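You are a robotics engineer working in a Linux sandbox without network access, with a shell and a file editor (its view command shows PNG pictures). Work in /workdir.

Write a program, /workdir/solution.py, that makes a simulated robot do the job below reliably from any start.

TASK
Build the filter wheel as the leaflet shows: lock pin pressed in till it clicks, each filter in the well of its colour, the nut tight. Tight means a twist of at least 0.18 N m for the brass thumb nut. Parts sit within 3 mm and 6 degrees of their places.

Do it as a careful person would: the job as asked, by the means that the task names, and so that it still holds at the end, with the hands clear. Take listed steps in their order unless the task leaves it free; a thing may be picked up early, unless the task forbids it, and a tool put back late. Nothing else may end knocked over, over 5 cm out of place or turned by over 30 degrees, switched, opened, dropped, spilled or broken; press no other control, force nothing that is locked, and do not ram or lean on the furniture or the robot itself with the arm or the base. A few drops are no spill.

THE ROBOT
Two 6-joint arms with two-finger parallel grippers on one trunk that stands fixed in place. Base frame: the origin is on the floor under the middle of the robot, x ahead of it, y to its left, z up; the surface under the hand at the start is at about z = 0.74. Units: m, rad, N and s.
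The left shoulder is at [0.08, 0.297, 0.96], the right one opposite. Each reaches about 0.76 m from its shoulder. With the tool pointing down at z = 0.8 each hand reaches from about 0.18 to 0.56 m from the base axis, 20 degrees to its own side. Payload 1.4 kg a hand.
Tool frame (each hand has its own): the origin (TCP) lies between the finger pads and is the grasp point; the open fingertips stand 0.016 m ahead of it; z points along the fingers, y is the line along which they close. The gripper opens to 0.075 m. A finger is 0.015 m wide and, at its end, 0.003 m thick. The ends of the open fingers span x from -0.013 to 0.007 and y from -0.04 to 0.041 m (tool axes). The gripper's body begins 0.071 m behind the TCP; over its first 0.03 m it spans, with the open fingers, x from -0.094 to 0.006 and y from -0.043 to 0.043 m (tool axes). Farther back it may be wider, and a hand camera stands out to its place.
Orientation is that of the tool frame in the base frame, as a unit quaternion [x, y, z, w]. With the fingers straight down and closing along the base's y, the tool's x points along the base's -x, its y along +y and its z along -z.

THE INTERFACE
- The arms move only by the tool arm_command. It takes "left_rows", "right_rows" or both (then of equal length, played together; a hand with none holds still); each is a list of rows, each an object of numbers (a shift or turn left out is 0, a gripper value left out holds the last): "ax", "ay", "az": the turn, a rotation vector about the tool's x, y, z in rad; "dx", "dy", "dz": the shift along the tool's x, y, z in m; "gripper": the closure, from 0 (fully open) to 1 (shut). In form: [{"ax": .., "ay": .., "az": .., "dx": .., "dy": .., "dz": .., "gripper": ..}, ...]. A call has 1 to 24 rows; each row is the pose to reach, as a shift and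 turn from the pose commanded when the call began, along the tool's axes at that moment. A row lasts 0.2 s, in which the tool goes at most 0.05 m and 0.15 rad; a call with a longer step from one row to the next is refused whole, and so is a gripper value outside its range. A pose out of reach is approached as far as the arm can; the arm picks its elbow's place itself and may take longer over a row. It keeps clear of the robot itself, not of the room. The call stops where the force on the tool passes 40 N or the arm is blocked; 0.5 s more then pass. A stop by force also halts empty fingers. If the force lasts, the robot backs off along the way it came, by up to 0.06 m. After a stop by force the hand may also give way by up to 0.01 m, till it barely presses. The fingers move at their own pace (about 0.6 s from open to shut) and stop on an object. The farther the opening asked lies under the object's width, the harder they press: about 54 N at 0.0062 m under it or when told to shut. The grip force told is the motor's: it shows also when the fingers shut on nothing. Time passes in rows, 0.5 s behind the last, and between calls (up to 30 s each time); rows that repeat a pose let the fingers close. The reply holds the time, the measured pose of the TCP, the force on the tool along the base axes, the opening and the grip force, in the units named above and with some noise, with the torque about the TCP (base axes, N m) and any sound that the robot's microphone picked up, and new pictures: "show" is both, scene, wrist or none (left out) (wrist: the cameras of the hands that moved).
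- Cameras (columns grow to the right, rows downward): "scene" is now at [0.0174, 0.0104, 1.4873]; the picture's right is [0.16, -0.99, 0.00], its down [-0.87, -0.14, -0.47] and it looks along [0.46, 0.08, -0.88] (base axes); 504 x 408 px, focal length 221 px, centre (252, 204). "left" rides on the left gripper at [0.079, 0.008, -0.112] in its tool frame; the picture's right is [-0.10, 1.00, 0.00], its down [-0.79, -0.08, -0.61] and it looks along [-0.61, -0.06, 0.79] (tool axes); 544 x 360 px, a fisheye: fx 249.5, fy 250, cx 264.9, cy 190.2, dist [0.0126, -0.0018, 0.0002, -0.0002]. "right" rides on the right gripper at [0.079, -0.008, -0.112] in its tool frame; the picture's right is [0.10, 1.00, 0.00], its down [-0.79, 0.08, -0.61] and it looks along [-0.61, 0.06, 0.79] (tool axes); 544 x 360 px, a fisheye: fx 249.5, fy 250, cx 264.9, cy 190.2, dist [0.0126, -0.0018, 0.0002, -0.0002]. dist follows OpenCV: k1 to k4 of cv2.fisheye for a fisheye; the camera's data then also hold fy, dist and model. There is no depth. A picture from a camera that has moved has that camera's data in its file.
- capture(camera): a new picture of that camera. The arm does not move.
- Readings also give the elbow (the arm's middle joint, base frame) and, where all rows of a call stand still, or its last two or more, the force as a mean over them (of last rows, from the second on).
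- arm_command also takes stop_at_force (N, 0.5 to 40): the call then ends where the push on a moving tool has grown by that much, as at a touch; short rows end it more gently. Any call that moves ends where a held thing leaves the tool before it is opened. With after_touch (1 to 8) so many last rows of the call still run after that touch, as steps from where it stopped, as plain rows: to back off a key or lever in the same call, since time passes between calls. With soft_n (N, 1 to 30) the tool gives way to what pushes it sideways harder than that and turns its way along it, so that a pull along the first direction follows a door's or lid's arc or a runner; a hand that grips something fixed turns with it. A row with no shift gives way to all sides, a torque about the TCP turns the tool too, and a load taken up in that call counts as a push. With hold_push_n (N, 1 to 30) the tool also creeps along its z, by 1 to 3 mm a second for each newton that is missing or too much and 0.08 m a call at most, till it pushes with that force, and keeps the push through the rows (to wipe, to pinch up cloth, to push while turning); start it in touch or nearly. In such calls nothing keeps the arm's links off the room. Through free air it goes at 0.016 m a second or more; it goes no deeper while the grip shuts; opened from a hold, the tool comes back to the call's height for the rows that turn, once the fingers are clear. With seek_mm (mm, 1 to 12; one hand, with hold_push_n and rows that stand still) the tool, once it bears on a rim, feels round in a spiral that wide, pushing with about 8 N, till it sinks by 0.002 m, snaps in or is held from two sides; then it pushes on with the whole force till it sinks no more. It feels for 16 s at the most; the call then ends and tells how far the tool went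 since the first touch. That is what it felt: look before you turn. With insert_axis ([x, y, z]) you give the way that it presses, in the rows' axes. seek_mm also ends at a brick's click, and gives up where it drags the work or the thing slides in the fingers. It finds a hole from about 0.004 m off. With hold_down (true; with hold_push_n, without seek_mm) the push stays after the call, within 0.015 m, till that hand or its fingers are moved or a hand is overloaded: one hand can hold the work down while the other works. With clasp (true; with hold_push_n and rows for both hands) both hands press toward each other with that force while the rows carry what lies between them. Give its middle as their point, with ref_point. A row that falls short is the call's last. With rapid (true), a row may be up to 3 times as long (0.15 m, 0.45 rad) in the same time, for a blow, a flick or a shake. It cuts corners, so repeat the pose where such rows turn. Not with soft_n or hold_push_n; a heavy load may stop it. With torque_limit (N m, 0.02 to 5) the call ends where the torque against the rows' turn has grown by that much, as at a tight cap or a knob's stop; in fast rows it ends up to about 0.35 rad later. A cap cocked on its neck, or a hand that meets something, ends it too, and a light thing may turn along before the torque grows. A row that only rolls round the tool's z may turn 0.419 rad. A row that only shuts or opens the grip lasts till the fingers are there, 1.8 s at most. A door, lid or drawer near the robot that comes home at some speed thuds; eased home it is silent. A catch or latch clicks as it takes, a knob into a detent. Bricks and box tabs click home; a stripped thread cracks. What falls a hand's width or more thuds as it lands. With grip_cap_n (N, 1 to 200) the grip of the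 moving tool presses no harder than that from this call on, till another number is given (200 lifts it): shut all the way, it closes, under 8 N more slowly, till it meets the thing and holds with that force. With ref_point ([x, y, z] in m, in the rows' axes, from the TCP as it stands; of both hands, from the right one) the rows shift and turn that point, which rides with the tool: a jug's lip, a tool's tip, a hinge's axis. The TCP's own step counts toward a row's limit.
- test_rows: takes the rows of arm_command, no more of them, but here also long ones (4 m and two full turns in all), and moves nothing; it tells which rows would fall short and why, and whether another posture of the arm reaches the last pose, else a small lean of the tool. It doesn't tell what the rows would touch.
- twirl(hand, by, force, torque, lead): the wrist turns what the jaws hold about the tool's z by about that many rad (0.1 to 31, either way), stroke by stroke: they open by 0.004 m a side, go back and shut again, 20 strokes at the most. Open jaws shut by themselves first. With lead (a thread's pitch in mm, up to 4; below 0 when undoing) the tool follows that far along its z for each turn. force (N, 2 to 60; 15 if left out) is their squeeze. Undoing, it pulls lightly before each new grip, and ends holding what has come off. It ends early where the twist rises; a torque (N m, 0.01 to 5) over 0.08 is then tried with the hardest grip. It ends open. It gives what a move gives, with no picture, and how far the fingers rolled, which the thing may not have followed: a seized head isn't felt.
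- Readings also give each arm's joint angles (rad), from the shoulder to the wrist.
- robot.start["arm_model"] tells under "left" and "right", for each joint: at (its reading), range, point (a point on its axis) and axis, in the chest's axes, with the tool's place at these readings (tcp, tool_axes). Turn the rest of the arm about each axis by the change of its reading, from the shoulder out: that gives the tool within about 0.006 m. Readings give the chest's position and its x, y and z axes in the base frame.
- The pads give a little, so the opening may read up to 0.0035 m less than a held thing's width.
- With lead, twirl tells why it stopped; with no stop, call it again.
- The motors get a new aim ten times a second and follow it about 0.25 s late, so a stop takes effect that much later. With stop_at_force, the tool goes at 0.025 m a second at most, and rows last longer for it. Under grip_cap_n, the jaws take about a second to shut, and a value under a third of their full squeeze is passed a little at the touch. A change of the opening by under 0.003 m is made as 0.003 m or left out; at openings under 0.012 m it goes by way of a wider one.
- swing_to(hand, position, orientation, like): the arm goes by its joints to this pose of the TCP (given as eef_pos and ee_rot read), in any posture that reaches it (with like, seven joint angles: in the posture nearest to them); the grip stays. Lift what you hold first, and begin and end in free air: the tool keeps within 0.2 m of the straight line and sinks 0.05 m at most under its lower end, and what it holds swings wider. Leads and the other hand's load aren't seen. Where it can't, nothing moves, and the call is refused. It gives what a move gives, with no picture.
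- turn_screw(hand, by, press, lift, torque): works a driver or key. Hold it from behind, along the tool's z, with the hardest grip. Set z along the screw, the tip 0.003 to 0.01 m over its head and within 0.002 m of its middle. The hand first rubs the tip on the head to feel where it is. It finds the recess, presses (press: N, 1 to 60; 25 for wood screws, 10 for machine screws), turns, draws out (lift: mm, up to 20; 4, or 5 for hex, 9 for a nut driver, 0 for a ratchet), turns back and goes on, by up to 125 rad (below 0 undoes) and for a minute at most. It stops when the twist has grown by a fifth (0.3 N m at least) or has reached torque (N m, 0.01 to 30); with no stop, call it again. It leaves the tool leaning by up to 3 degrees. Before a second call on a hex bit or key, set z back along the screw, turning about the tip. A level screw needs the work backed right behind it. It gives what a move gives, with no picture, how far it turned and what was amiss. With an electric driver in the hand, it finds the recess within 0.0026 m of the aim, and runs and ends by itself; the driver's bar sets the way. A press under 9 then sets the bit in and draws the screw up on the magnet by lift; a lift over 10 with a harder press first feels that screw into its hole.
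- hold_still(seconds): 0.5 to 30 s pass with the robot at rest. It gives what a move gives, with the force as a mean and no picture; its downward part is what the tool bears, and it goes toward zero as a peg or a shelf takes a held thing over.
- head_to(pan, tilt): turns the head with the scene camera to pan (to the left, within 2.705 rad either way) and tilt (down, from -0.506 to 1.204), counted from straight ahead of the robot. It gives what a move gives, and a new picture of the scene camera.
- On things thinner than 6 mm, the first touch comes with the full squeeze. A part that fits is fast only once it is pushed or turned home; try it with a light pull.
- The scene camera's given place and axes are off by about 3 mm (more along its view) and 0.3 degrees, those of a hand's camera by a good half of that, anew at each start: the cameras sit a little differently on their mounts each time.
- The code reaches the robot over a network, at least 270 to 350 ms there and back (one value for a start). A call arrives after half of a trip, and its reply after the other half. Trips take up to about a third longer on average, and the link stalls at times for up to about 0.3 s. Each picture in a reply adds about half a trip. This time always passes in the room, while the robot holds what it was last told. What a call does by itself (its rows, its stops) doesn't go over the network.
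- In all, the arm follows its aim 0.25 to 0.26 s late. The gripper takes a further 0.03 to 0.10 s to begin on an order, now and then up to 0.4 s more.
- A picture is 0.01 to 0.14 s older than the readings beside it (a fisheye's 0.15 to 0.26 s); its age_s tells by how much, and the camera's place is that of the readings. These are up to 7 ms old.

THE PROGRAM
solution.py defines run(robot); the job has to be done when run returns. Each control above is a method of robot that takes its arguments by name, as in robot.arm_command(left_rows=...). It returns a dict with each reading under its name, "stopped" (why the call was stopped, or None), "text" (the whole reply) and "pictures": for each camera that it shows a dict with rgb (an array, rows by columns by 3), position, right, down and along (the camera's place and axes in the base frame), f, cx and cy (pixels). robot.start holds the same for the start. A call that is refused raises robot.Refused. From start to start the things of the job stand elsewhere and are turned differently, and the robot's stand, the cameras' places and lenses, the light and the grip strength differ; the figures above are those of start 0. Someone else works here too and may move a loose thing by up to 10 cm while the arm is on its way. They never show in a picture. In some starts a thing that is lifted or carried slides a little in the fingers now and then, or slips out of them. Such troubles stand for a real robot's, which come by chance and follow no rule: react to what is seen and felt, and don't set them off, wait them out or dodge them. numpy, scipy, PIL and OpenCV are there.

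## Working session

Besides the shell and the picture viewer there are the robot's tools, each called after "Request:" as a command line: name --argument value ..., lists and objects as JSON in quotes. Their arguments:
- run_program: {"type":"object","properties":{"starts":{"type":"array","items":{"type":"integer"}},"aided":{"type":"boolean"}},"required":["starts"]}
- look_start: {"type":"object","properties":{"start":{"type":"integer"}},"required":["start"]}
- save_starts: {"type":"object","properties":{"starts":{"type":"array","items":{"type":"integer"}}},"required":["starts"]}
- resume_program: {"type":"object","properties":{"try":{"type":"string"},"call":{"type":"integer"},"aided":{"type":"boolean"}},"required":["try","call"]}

Start 0 reads:
t: 0.0
left_eef_pos: [0.296, 0.2603, 1.0331]
left_ee_rot: [0.001, 1.0, -0.004, 0.0]
left_ft_force: [0.1, 0.8, 0.4]
left_ft_torque: [-0.04, 0.01, -0.04]
left_opening: 0.0751
left_finger_force: 0.1
left_joint angles: [0.138, 0.058, 0.0, 1.555, 1.527, 1.564, 0.136]
left_elbow: [0.0949, 0.2949, 1.2239]
right_eef_pos: [0.2933, -0.4143, 1.0012]
right_ee_rot: [0.0, 1.0, -0.003, 0.001]
right_ft_force: [-0.8, -0.7, 0.0]
right_ft_torque: [-0.01, 0.01, -0.03]
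right_opening: 0.0751
right_finger_force: 0.1
right_joint angles: [-0.387, 0.103, 0.0, 1.632, 1.401, 1.576, -0.387]
right_elbow: [0.1039, -0.318, 1.223]
chest position: [-0.0, -0.0001, 0.96]
chest axes: [[1.0, -0.0004, 0.0], [0.0004, 1.0, 0.0], [0.0, 0.0, 1.0]]
head pan, tilt: [0.162, 1.082]
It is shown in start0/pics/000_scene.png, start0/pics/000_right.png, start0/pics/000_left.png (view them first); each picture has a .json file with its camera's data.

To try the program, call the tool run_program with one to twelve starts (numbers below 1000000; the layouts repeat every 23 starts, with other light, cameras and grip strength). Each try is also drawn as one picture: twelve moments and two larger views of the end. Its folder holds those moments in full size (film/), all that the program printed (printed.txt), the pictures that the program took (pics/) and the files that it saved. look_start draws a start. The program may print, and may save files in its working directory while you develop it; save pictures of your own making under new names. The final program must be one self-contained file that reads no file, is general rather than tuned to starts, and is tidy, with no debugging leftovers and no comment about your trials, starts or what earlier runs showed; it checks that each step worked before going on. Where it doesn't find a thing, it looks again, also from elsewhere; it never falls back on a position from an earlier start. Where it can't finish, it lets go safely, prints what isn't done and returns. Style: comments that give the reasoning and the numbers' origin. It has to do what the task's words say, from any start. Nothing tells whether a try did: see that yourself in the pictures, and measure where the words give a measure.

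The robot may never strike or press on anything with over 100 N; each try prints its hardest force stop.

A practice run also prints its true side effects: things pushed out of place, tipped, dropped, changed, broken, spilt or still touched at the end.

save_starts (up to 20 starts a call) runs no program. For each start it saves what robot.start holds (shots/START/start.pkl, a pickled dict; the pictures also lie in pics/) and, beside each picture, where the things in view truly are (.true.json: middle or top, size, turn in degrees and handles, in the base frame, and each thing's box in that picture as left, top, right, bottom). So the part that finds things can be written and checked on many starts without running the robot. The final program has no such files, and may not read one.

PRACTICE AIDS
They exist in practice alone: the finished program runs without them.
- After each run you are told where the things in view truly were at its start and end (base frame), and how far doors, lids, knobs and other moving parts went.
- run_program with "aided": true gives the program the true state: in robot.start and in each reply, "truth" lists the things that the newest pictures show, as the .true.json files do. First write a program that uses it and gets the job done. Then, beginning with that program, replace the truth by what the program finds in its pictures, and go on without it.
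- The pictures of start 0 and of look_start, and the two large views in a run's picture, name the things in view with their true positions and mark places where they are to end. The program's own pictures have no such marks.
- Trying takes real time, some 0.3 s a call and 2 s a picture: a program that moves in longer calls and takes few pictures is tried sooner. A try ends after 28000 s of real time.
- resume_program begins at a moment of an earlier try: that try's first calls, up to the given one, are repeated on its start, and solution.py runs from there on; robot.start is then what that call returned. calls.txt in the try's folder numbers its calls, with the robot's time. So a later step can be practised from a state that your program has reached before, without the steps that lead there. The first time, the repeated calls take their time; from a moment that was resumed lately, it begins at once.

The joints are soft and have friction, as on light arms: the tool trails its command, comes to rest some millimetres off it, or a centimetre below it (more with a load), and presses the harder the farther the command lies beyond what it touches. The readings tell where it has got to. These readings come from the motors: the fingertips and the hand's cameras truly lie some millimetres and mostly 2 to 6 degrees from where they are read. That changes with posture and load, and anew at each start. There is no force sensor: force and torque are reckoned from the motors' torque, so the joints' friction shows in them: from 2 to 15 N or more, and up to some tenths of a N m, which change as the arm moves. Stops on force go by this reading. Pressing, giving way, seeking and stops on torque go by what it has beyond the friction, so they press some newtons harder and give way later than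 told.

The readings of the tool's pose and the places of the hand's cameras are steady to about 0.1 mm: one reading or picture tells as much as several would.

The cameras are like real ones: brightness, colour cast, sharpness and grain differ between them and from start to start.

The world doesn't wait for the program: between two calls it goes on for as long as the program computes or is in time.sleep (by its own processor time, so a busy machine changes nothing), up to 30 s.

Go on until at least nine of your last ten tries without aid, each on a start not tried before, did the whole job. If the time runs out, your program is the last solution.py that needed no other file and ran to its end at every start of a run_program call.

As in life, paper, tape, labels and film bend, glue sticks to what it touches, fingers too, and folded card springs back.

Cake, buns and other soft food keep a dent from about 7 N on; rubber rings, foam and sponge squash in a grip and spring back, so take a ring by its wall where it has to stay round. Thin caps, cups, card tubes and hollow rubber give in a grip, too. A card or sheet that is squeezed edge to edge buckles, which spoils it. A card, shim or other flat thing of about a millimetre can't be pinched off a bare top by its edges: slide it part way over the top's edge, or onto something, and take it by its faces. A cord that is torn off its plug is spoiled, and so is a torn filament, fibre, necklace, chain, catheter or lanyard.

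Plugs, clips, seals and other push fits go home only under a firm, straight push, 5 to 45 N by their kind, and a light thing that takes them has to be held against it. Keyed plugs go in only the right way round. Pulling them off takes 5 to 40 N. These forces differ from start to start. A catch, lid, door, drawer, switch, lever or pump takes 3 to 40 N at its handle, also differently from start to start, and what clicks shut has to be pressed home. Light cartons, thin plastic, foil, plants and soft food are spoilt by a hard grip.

```bash
cd /workdir; ls -laR . | head -50; cat start0/pics/*.json; nproc; free -g; python3 -V; pip list 2>/dev/null | head -50
```

```text
.:
total 16
drwxr-xr-x  4 agent agent 4096 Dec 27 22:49 .
drwxr-xr-x 22 root  root  4096 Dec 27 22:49 ..
drwxr-xr-x  2 agent agent 4096 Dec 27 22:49 pics
drwxr-xr-x  3 agent agent 4096 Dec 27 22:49 start0

./pics:
total 8
drwxr-xr-x 2 agent agent 4096 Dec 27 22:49 .
drwxr-xr-x 4 agent agent 4096 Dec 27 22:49 ..

./start0:
total 12
drwxr-xr-x 3 agent agent 4096 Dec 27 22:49 .
drwxr-xr-x 4 agent agent 4096 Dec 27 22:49 ..
drwxr-xr-x 2 agent agent 4096 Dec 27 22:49 pics

./start0/pics:
total 868
drwxr-xr-x 2 agent agent   4096 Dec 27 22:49 .
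drwxr-xr-x 3 agent agent   4096 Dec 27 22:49 ..
-rw-r--r-- 1 agent agent    277 Jan  1  1970 000_left.json
-rw-r--r-- 1 agent agent 267538 Jan  1  1970 000_left.png
-rw-r--r-- 1 agent agent    276 Jan  1  1970 000_right.json
-rw-r--r-- 1 agent agent 289477 Jan  1  1970 000_right.png
-rw-r--r-- 1 agent agent    197 Jan  1  1970 000_scene.json
-rw-r--r-- 1 agent agent 306702 Jan  1  1970 000_scene.png
{"position": [0.2164, 0.2691, 1.1438], "right": [0.0991, 0.9951, -0.0056], "down": [0.7866, -0.0749, 0.6129], "along": [0.6094, -0.0651, -0.7901], "f": 249.5, "cx": 264.9, "cy": 190.2, "fy": 250.0, "dist": [0.0126, -0.0018, 0.0002, -0.0002], "model": "fisheye", "age_s": 0.217}{"position": [0.2129, -0.4217, 1.1135], "right": [-0.0972, 0.9952, -0.0063], "down": [0.7856, 0.0806, 0.6134], "along": [0.611, 0.0547, -0.7897], "f": 249.5, "cx": 264.9, "cy": 190.2, "fy": 250.0, "dist": [0.0126, -0.0018, 0.0002, -0.0002], "model": "fisheye", "age_s": 0.176}{"position": [0.0174, 0.0104, 1.4873], "right": [0.1618, -0.9868, 0.0], "down": [-0.8715, -0.1429, -0.469], "along": [0.4628, 0.0759, -0.8832], "f": 221.0, "cx": 252.0, "cy": 204.0, "age_s": 0.021}2
               total        used        free      shared  buff/cache   available
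Mem:               3           0           3           0           0           3
Swap:              0           0           0
Python 3.13.15
```

View /workdir/start0/pics/000_scene.png

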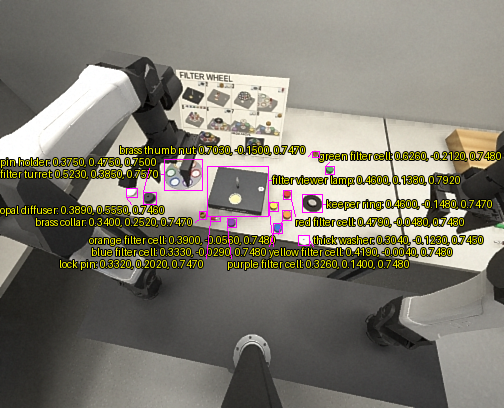

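View /workdir/start0/pics/000_right.png

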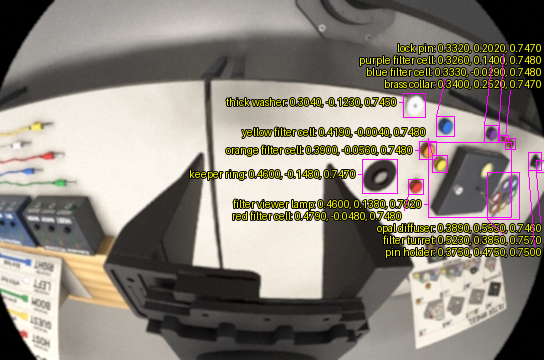

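View /workdir/start0/pics/000_left.png

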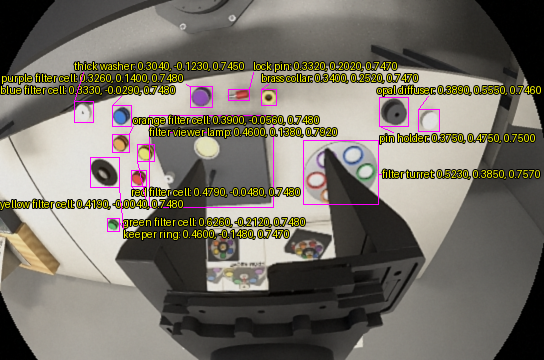

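Request:
save_starts --starts '[0,1,2,3,4,5,6,7,8,9,10,11,12,13,14,15,16,17,18,19]'

```text
shots/0: start.pkl, pics/000_scene.true.json, pics/000_right.true.json, pics/000_left.true.json
shots/1: start.pkl, pics/000_scene.true.json, pics/000_right.true.json, pics/000_left.true.json
shots/2: start.pkl, pics/000_scene.true.json, pics/000_right.true.json, pics/000_left.true.json
shots/3: start.pkl, pics/000_scene.true.json, pics/000_right.true.json, pics/000_left.true.json
shots/4: start.pkl, pics/000_scene.true.json, pics/000_right.true.json, pics/000_left.true.json
shots/5: start.pkl, pics/000_scene.true.json, pics/000_right.true.json, pics/000_left.true.json
shots/6: start.pkl, pics/000_scene.true.json, pics/000_right.true.json, pics/000_left.true.json
shots/7: start.pkl, pics/000_scene.true.json, pics/000_right.true.json, pics/000_left.true.json
shots/8: start.pkl, pics/000_scene.true.json, pics/000_right.true.json, pics/000_left.true.json
shots/9: start.pkl, pics/000_scene.true.json, pics/000_right.true.json, pics/000_left.true.json
shots/10: start.pkl, pics/000_scene.true.json, pics/000_right.true.json, pics/000_left.true.json
shots/11: start.pkl, pics/000_scene.true.json, pics/000_right.true.json, pics/000_left.true.json
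shots/12: start.pkl, pics/000_scene.true.json, pics/000_right.true.json, pics/000_left.true.json
shots/13: start.pkl, pics/000_scene.true.json, pics/000_right.true.json, pics/000_left.true.json
shots/14: start.pkl, pics/000_scene.true.json, pics/000_right.true.json, pics/000_left.true.json
shots/15: start.pkl, pics/000_scene.true.json, pics/000_right.true.json, pics/000_left.true.json
shots/16: start.pkl, pics/000_scene.true.json, pics/000_right.true.json, pics/000_left.true.json
shots/17: start.pkl, pics/000_scene.true.json, pics/000_right.true.json, pics/000_left.true.json
shots/18: start.pkl, pics/000_scene.true.json, pics/000_right.true.json, pics/000_left.true.json
shots/19: start.pkl, pics/000_scene.true.json, pics/000_right.true.json, pics/000_left.true.json
```

Request:
save_starts --starts '[20,21,22]'

```text
shots/20: start.pkl, pics/000_scene.true.json, pics/000_right.true.json, pics/000_left.true.json
shots/21: start.pkl, pics/000_scene.true.json, pics/000_right.true.json, pics/000_left.true.json
shots/22: start.pkl, pics/000_scene.true.json, pics/000_right.true.json, pics/000_left.true.json
```

```bash
cd /workdir; ls -R shots/0; cat shots/0/pics/000_scene.true.json; echo; python3 -c "
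import pickle
d=pickle.load(open('shots/0/start.pkl','rb'))
for k,v in d.items():
    if k=='pictures':
        for c,p in v.items(): print(c,{a:(b if a!='rgb' else b.shape) for a,b in p.items()})
    else: print(k,v)
"; python3 -c "
import numpy,scipy,cv2,PIL;print(numpy.__version__,scipy.__version__,cv2.__version__,PIL.__version__)
import importlib
for m in ['matplotlib','sklearn','torch','skimage','numba']:
    try: importlib.import_module(m);print(m,'ok')
    except Exception as e: print(m,'no')
"; which gcc g++ cc
```

```text
shots/0:
pics
start.pkl

shots/0/pics:
000_left.json
000_left.png
000_left.true.json
000_right.json
000_right.png
000_right.true.json
000_scene.json
000_scene.png
000_scene.true.json
{"time_s": 0.0, "things": [{"name": "filter viewer lamp", "centre": [0.46, 0.138, 0.792], "size": [0.204, 0.176, 0.104], "yaw": -90.0, "tilt": 0, "foot_top_z": [0.74, 0.844], "box": [207, 166, 268, 216]}, {"name": "opal diffuser", "centre": [0.389, 0.555, 0.746], "size": [0.036, 0.036, 0.012], "yaw": -51.0, "tilt": 0, "foot_top_z": [0.74, 0.752], "box": [126, 188, 137, 197]}, {"name": "brass collar", "centre": [0.34, 0.252, 0.747], "size": [0.024, 0.024, 0.014], "yaw": -180.0, "tilt": 0, "foot_top_z": [0.74, 0.754], "box": [199, 211, 206, 219]}, {"name": "filter turret", "centre": [0.523, 0.385, 0.757], "size": [0.176, 0.154, 0.034], "yaw": 8.0, "tilt": 0, "foot_top_z": [0.74, 0.774], "box": [164, 159, 202, 190]}, {"name": "red filter cell", "centre": [0.479, -0.048, 0.748], "size": [0.032, 0.032, 0.016], "yaw": 124.0, "tilt": 0, "foot_top_z": [0.74, 0.756], "box": [283, 190, 291, 199]}, {"name": "orange filter cell", "centre": [0.39, -0.056, 0.748], "size": [0.032, 0.032, 0.016], "yaw": -25.0, "tilt": 0, "foot_top_z": [0.74, 0.756], "box": [282, 210, 291, 220]},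 {"name": "yellow filter cell", "centre": [0.419, -0.004, 0.748], "size": [0.032, 0.032, 0.016], "yaw": 89.0, "tilt": 0, "foot_top_z": [0.74, 0.756], "box": [269, 202, 278, 211]}, {"name": "green filter cell", "centre": [0.626, -0.212, 0.748], "size": [0.032, 0.032, 0.016], "yaw": -44.0, "tilt": 0, "foot_top_z": [0.74, 0.756], "box": [325, 166, 334, 174]}, {"name": "blue filter cell", "centre": [0.333, -0.029, 0.748], "size": [0.032, 0.032, 0.016], "yaw": 163.0, "tilt": 0, "foot_top_z": [0.74, 0.756], "box": [273, 223, 282, 233]}, {"name": "purple filter cell", "centre": [0.326, 0.14, 0.748], "size": [0.032, 0.032, 0.016], "yaw": 173.0, "tilt": 0, "foot_top_z": [0.74, 0.756], "box": [227, 218, 236, 227]}, {"name": "keeper ring", "centre": [0.46, -0.148, 0.747], "size": [0.078, 0.078, 0.014], "yaw": 44.0, "tilt": 0, "foot_top_z": [0.74, 0.754], "box": [302, 194, 322, 212]}, {"name": "thick washer", "centre": [0.304, -0.123, 0.745], "size": [0.036, 0.036, 0.01], "yaw": -109.0, "tilt": 0, "foot_top_z": [0.74, 0.75], "box": [298, 235, 309, 245]}, {"name": "brass thumb nut", "centre": [0.703, -0.15, 0.747], "size": [0.028, 0.028, 0.015], "yaw": 90.0, "tilt": 0, "foot_top_z": [0.74, 0.755], "box": [312, 151, 319, 157]}, {"name": "lock pin", "centre": [0.332, 0.202, 0.747], "size": [0.014, 0.014, 0.034], "yaw": -86.0, "tilt": 90, "foot_top_z": [0.74, 0.754], "box": [210, 216, 220, 221]}, {"name": "pin holder", "centre": [0.375, 0.475, 0.75], "size": [0.048, 0.048, 0.02], "yaw": -90.0, "tilt": 0, "foot_top_z": [0.74, 0.76], "box": [143, 192, 156, 204]}]}
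stopped None
text t: 0.0
left_eef_pos: [0.296, 0.2603, 1.0331]
left_ee_rot: [0.001, 1.0, -0.004, 0.0]
left_ft_force: [0.1, 0.8, 0.4]
left_ft_torque: [-0.04, 0.01, -0.04]
left_opening: 0.0751
left_finger_force: 0.1
left_joint angles: [0.138, 0.058, 0.0, 1.555, 1.527, 1.564, 0.136]
left_elbow: [0.0949, 0.2949, 1.2239]
right_eef_pos: [0.2933, -0.4143, 1.0012]
right_ee_rot: [0.0, 1.0, -0.003, 0.001]
right_ft_force: [-0.8, -0.7, 0.0]
right_ft_torque: [-0.01, 0.01, -0.03]
right_opening: 0.0751
right_finger_force: 0.1
right_joint angles: [-0.387, 0.103, 0.0, 1.632, 1.401, 1.576, -0.387]
right_elbow: [0.1039, -0.318, 1.223]
chest position: [-0.0, -0.0001, 0.96]
chest axes: [[1.0, -0.0004, 0.0], [0.0004, 1.0, 0.0], [0.0, 0.0, 1.0]]
head pan, tilt: [0.162, 1.082]
t 0.0
left_eef_pos [0.296, 0.2603, 1.0331]
left_ee_rot [0.001, 1.0, -0.004, 0.0]
left_ft_force [0.1, 0.8, 0.4]
left_ft_torque [-0.04, 0.01, -0.04]
left_opening 0.0751
left_finger_force 0.1
left_joint angles [0.138, 0.058, 0.0, 1.555, 1.527, 1.564, 0.136]
left_elbow [0.0949, 0.2949, 1.2239]
right_eef_pos [0.2933, -0.4143, 1.0012]
right_ee_rot [0.0, 1.0, -0.003, 0.001]
right_ft_force [-0.8, -0.7, 0.0]
right_ft_torque [-0.01, 0.01, -0.03]
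right_opening 0.0751
right_finger_force 0.1
right_joint angles [-0.387, 0.103, 0.0, 1.632, 1.401, 1.576, -0.387]
right_elbow [0.1039, -0.318, 1.223]
chest position [-0.0, -0.0001, 0.96]
chest axes [[1.0, -0.0004, 0.0], [0.0004, 1.0, 0.0], [0.0, 0.0, 1.0]]
head pan, tilt [0.162, 1.082]
scene {'position': array([0.0174, 0.0104, 1.4873]), 'right': array([ 0.1618, -0.9868,  0.    ]), 'down': array([-0.8715, -0.1429, -0.469 ]), 'along': array([ 0.4628,  0.0759, -0.8832]), 'f': 221.0, 'cx': 252.0, 'cy': 204.0, 'age_s': 0.021, 'rgb': (408, 504, 3)}
right {'position': array([ 0.2129, -0.4217,  1.1135]), 'right': array([-0.0972,  0.9952, -0.0063]), 'down': array([0.7856, 0.0806, 0.6134]), 'along': array([ 0.611 ,  0.0547, -0.7897]), 'f': 249.5, 'cx': 264.9, 'cy': 190.2, 'fy': 250.0, 'dist': array([ 0.0126, -0.0018,  0.0002, -0.0002]), 'model': 'fisheye', 'age_s': 0.176, 'rgb': (360, 544, 3)}
left {'position': array([0.2164, 0.2691, 1.1438]), 'right': array([ 0.0991,  0.9951, -0.0056]), 'down': array([ 0.7866, -0.0749,  0.6129]), 'along': array([ 0.6094, -0.0651, -0.7901]), 'f': 249.5, 'cx': 264.9, 'cy': 190.2, 'fy': 250.0, 'dist': array([ 0.0126, -0.0018,  0.0002, -0.0002]), 'model': 'fisheye', 'age_s': 0.217, 'rgb': (360, 544, 3)}
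arm_model {'left': {'at': [0.13771, 0.05725, 0.0, 1.55526, 1.52769, 1.56469, 0.13648], 'range': [[-2.58309, 3.01942], [-1.53589, 2.05949], [0.0, 0.0], [0.03491, 3.05433], [-1.53589, 1.53589], [0.03491, 3.10669], [-2.05949, 2.05949]], 'point': [[0.06, 0.3, -0.0409], [0.0798, 0.2972, 0.0], [0.0798, 0.2972, 0.0], [0.0948, 0.2952, 0.2636], [0.3397, 0.2612, 0.3133], [0.379, 0.2558, 0.2393], [0.3398, 0.261, 0.204]], 'axis': [[0.0, 0.0, -1.0], [0.1373, 0.9905, 0.0], [0.0, 0.0, 0.0], [0.1373, 0.9905, 0.0], [0.1373, 0.9905, 0.0], [0.9905, -0.1373, 0.0013], [-0.0004, 0.0063, 1.0]], 'slides': [False, False, False, False, False, False, False], 'tcp': [0.2959, 0.2602, 0.073], 'tool_axes': [[-1.0, 0.0012, -0.0004], [0.0012, 1.0, -0.0063], [0.0004, -0.0063, -1.0]]}, 'right': {'at': [-0.38729, 0.10367, 0.0, 1.63188, 1.40115, 1.57638, -0.38764], 'range': [[-2.58309, 3.01942], [-1.53589, 2.05949], [0.0, 0.0], [0.03491, 3.05433], [-1.53589, 1.53589], [0.03491, 3.10669], [-2.05949, 2.05949]], 'point': [[0.06, -0.3, -0.0409], [0.0785, -0.3075, 0.0], [0.0785, -0.3075, 0.0], [0.1038, -0.3179, 0.2626], [0.3367, -0.4129, 0.2816], [0.3736, -0.428, 0.2078], [0.3371, -0.4133, 0.1723]], 'axis': [[0.0, 0.0, 1.0], [0.3777, 0.9259, 0.0], [0.0, 0.0, 0.0], [0.3777, 0.9259, 0.0], [0.3777, 0.9259, 0.0], [-0.9259, 0.3777, -0.0049], [0.0024, -0.0071, -1.0]], 'slides': [False, False, False, False, False, False, False], 'tcp': [0.2935, -0.4142, 0.0412], 'tool_axes': [[-1.0, -0.0002, -0.0024], [-0.0002, 1.0, -0.0071], [0.0024, -0.0071, -1.0]]}}
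2.3.5 1.16.1 4.12.0 12.3.0
matplotlib no
sklearn no
torch no
skimage no
numba nowhich: no gcc in (/usr/local/sbin:/usr/local/bin:/usr/sbin:/usr/bin:/sbin:/bin)
which: no g++ in (/usr/local/sbin:/usr/local/bin:/usr/sbin:/usr/bin:/sbin:/bin)
which: no cc in (/usr/local/sbin:/usr/local/bin:/usr/sbin:/usr/bin:/sbin:/bin)
```

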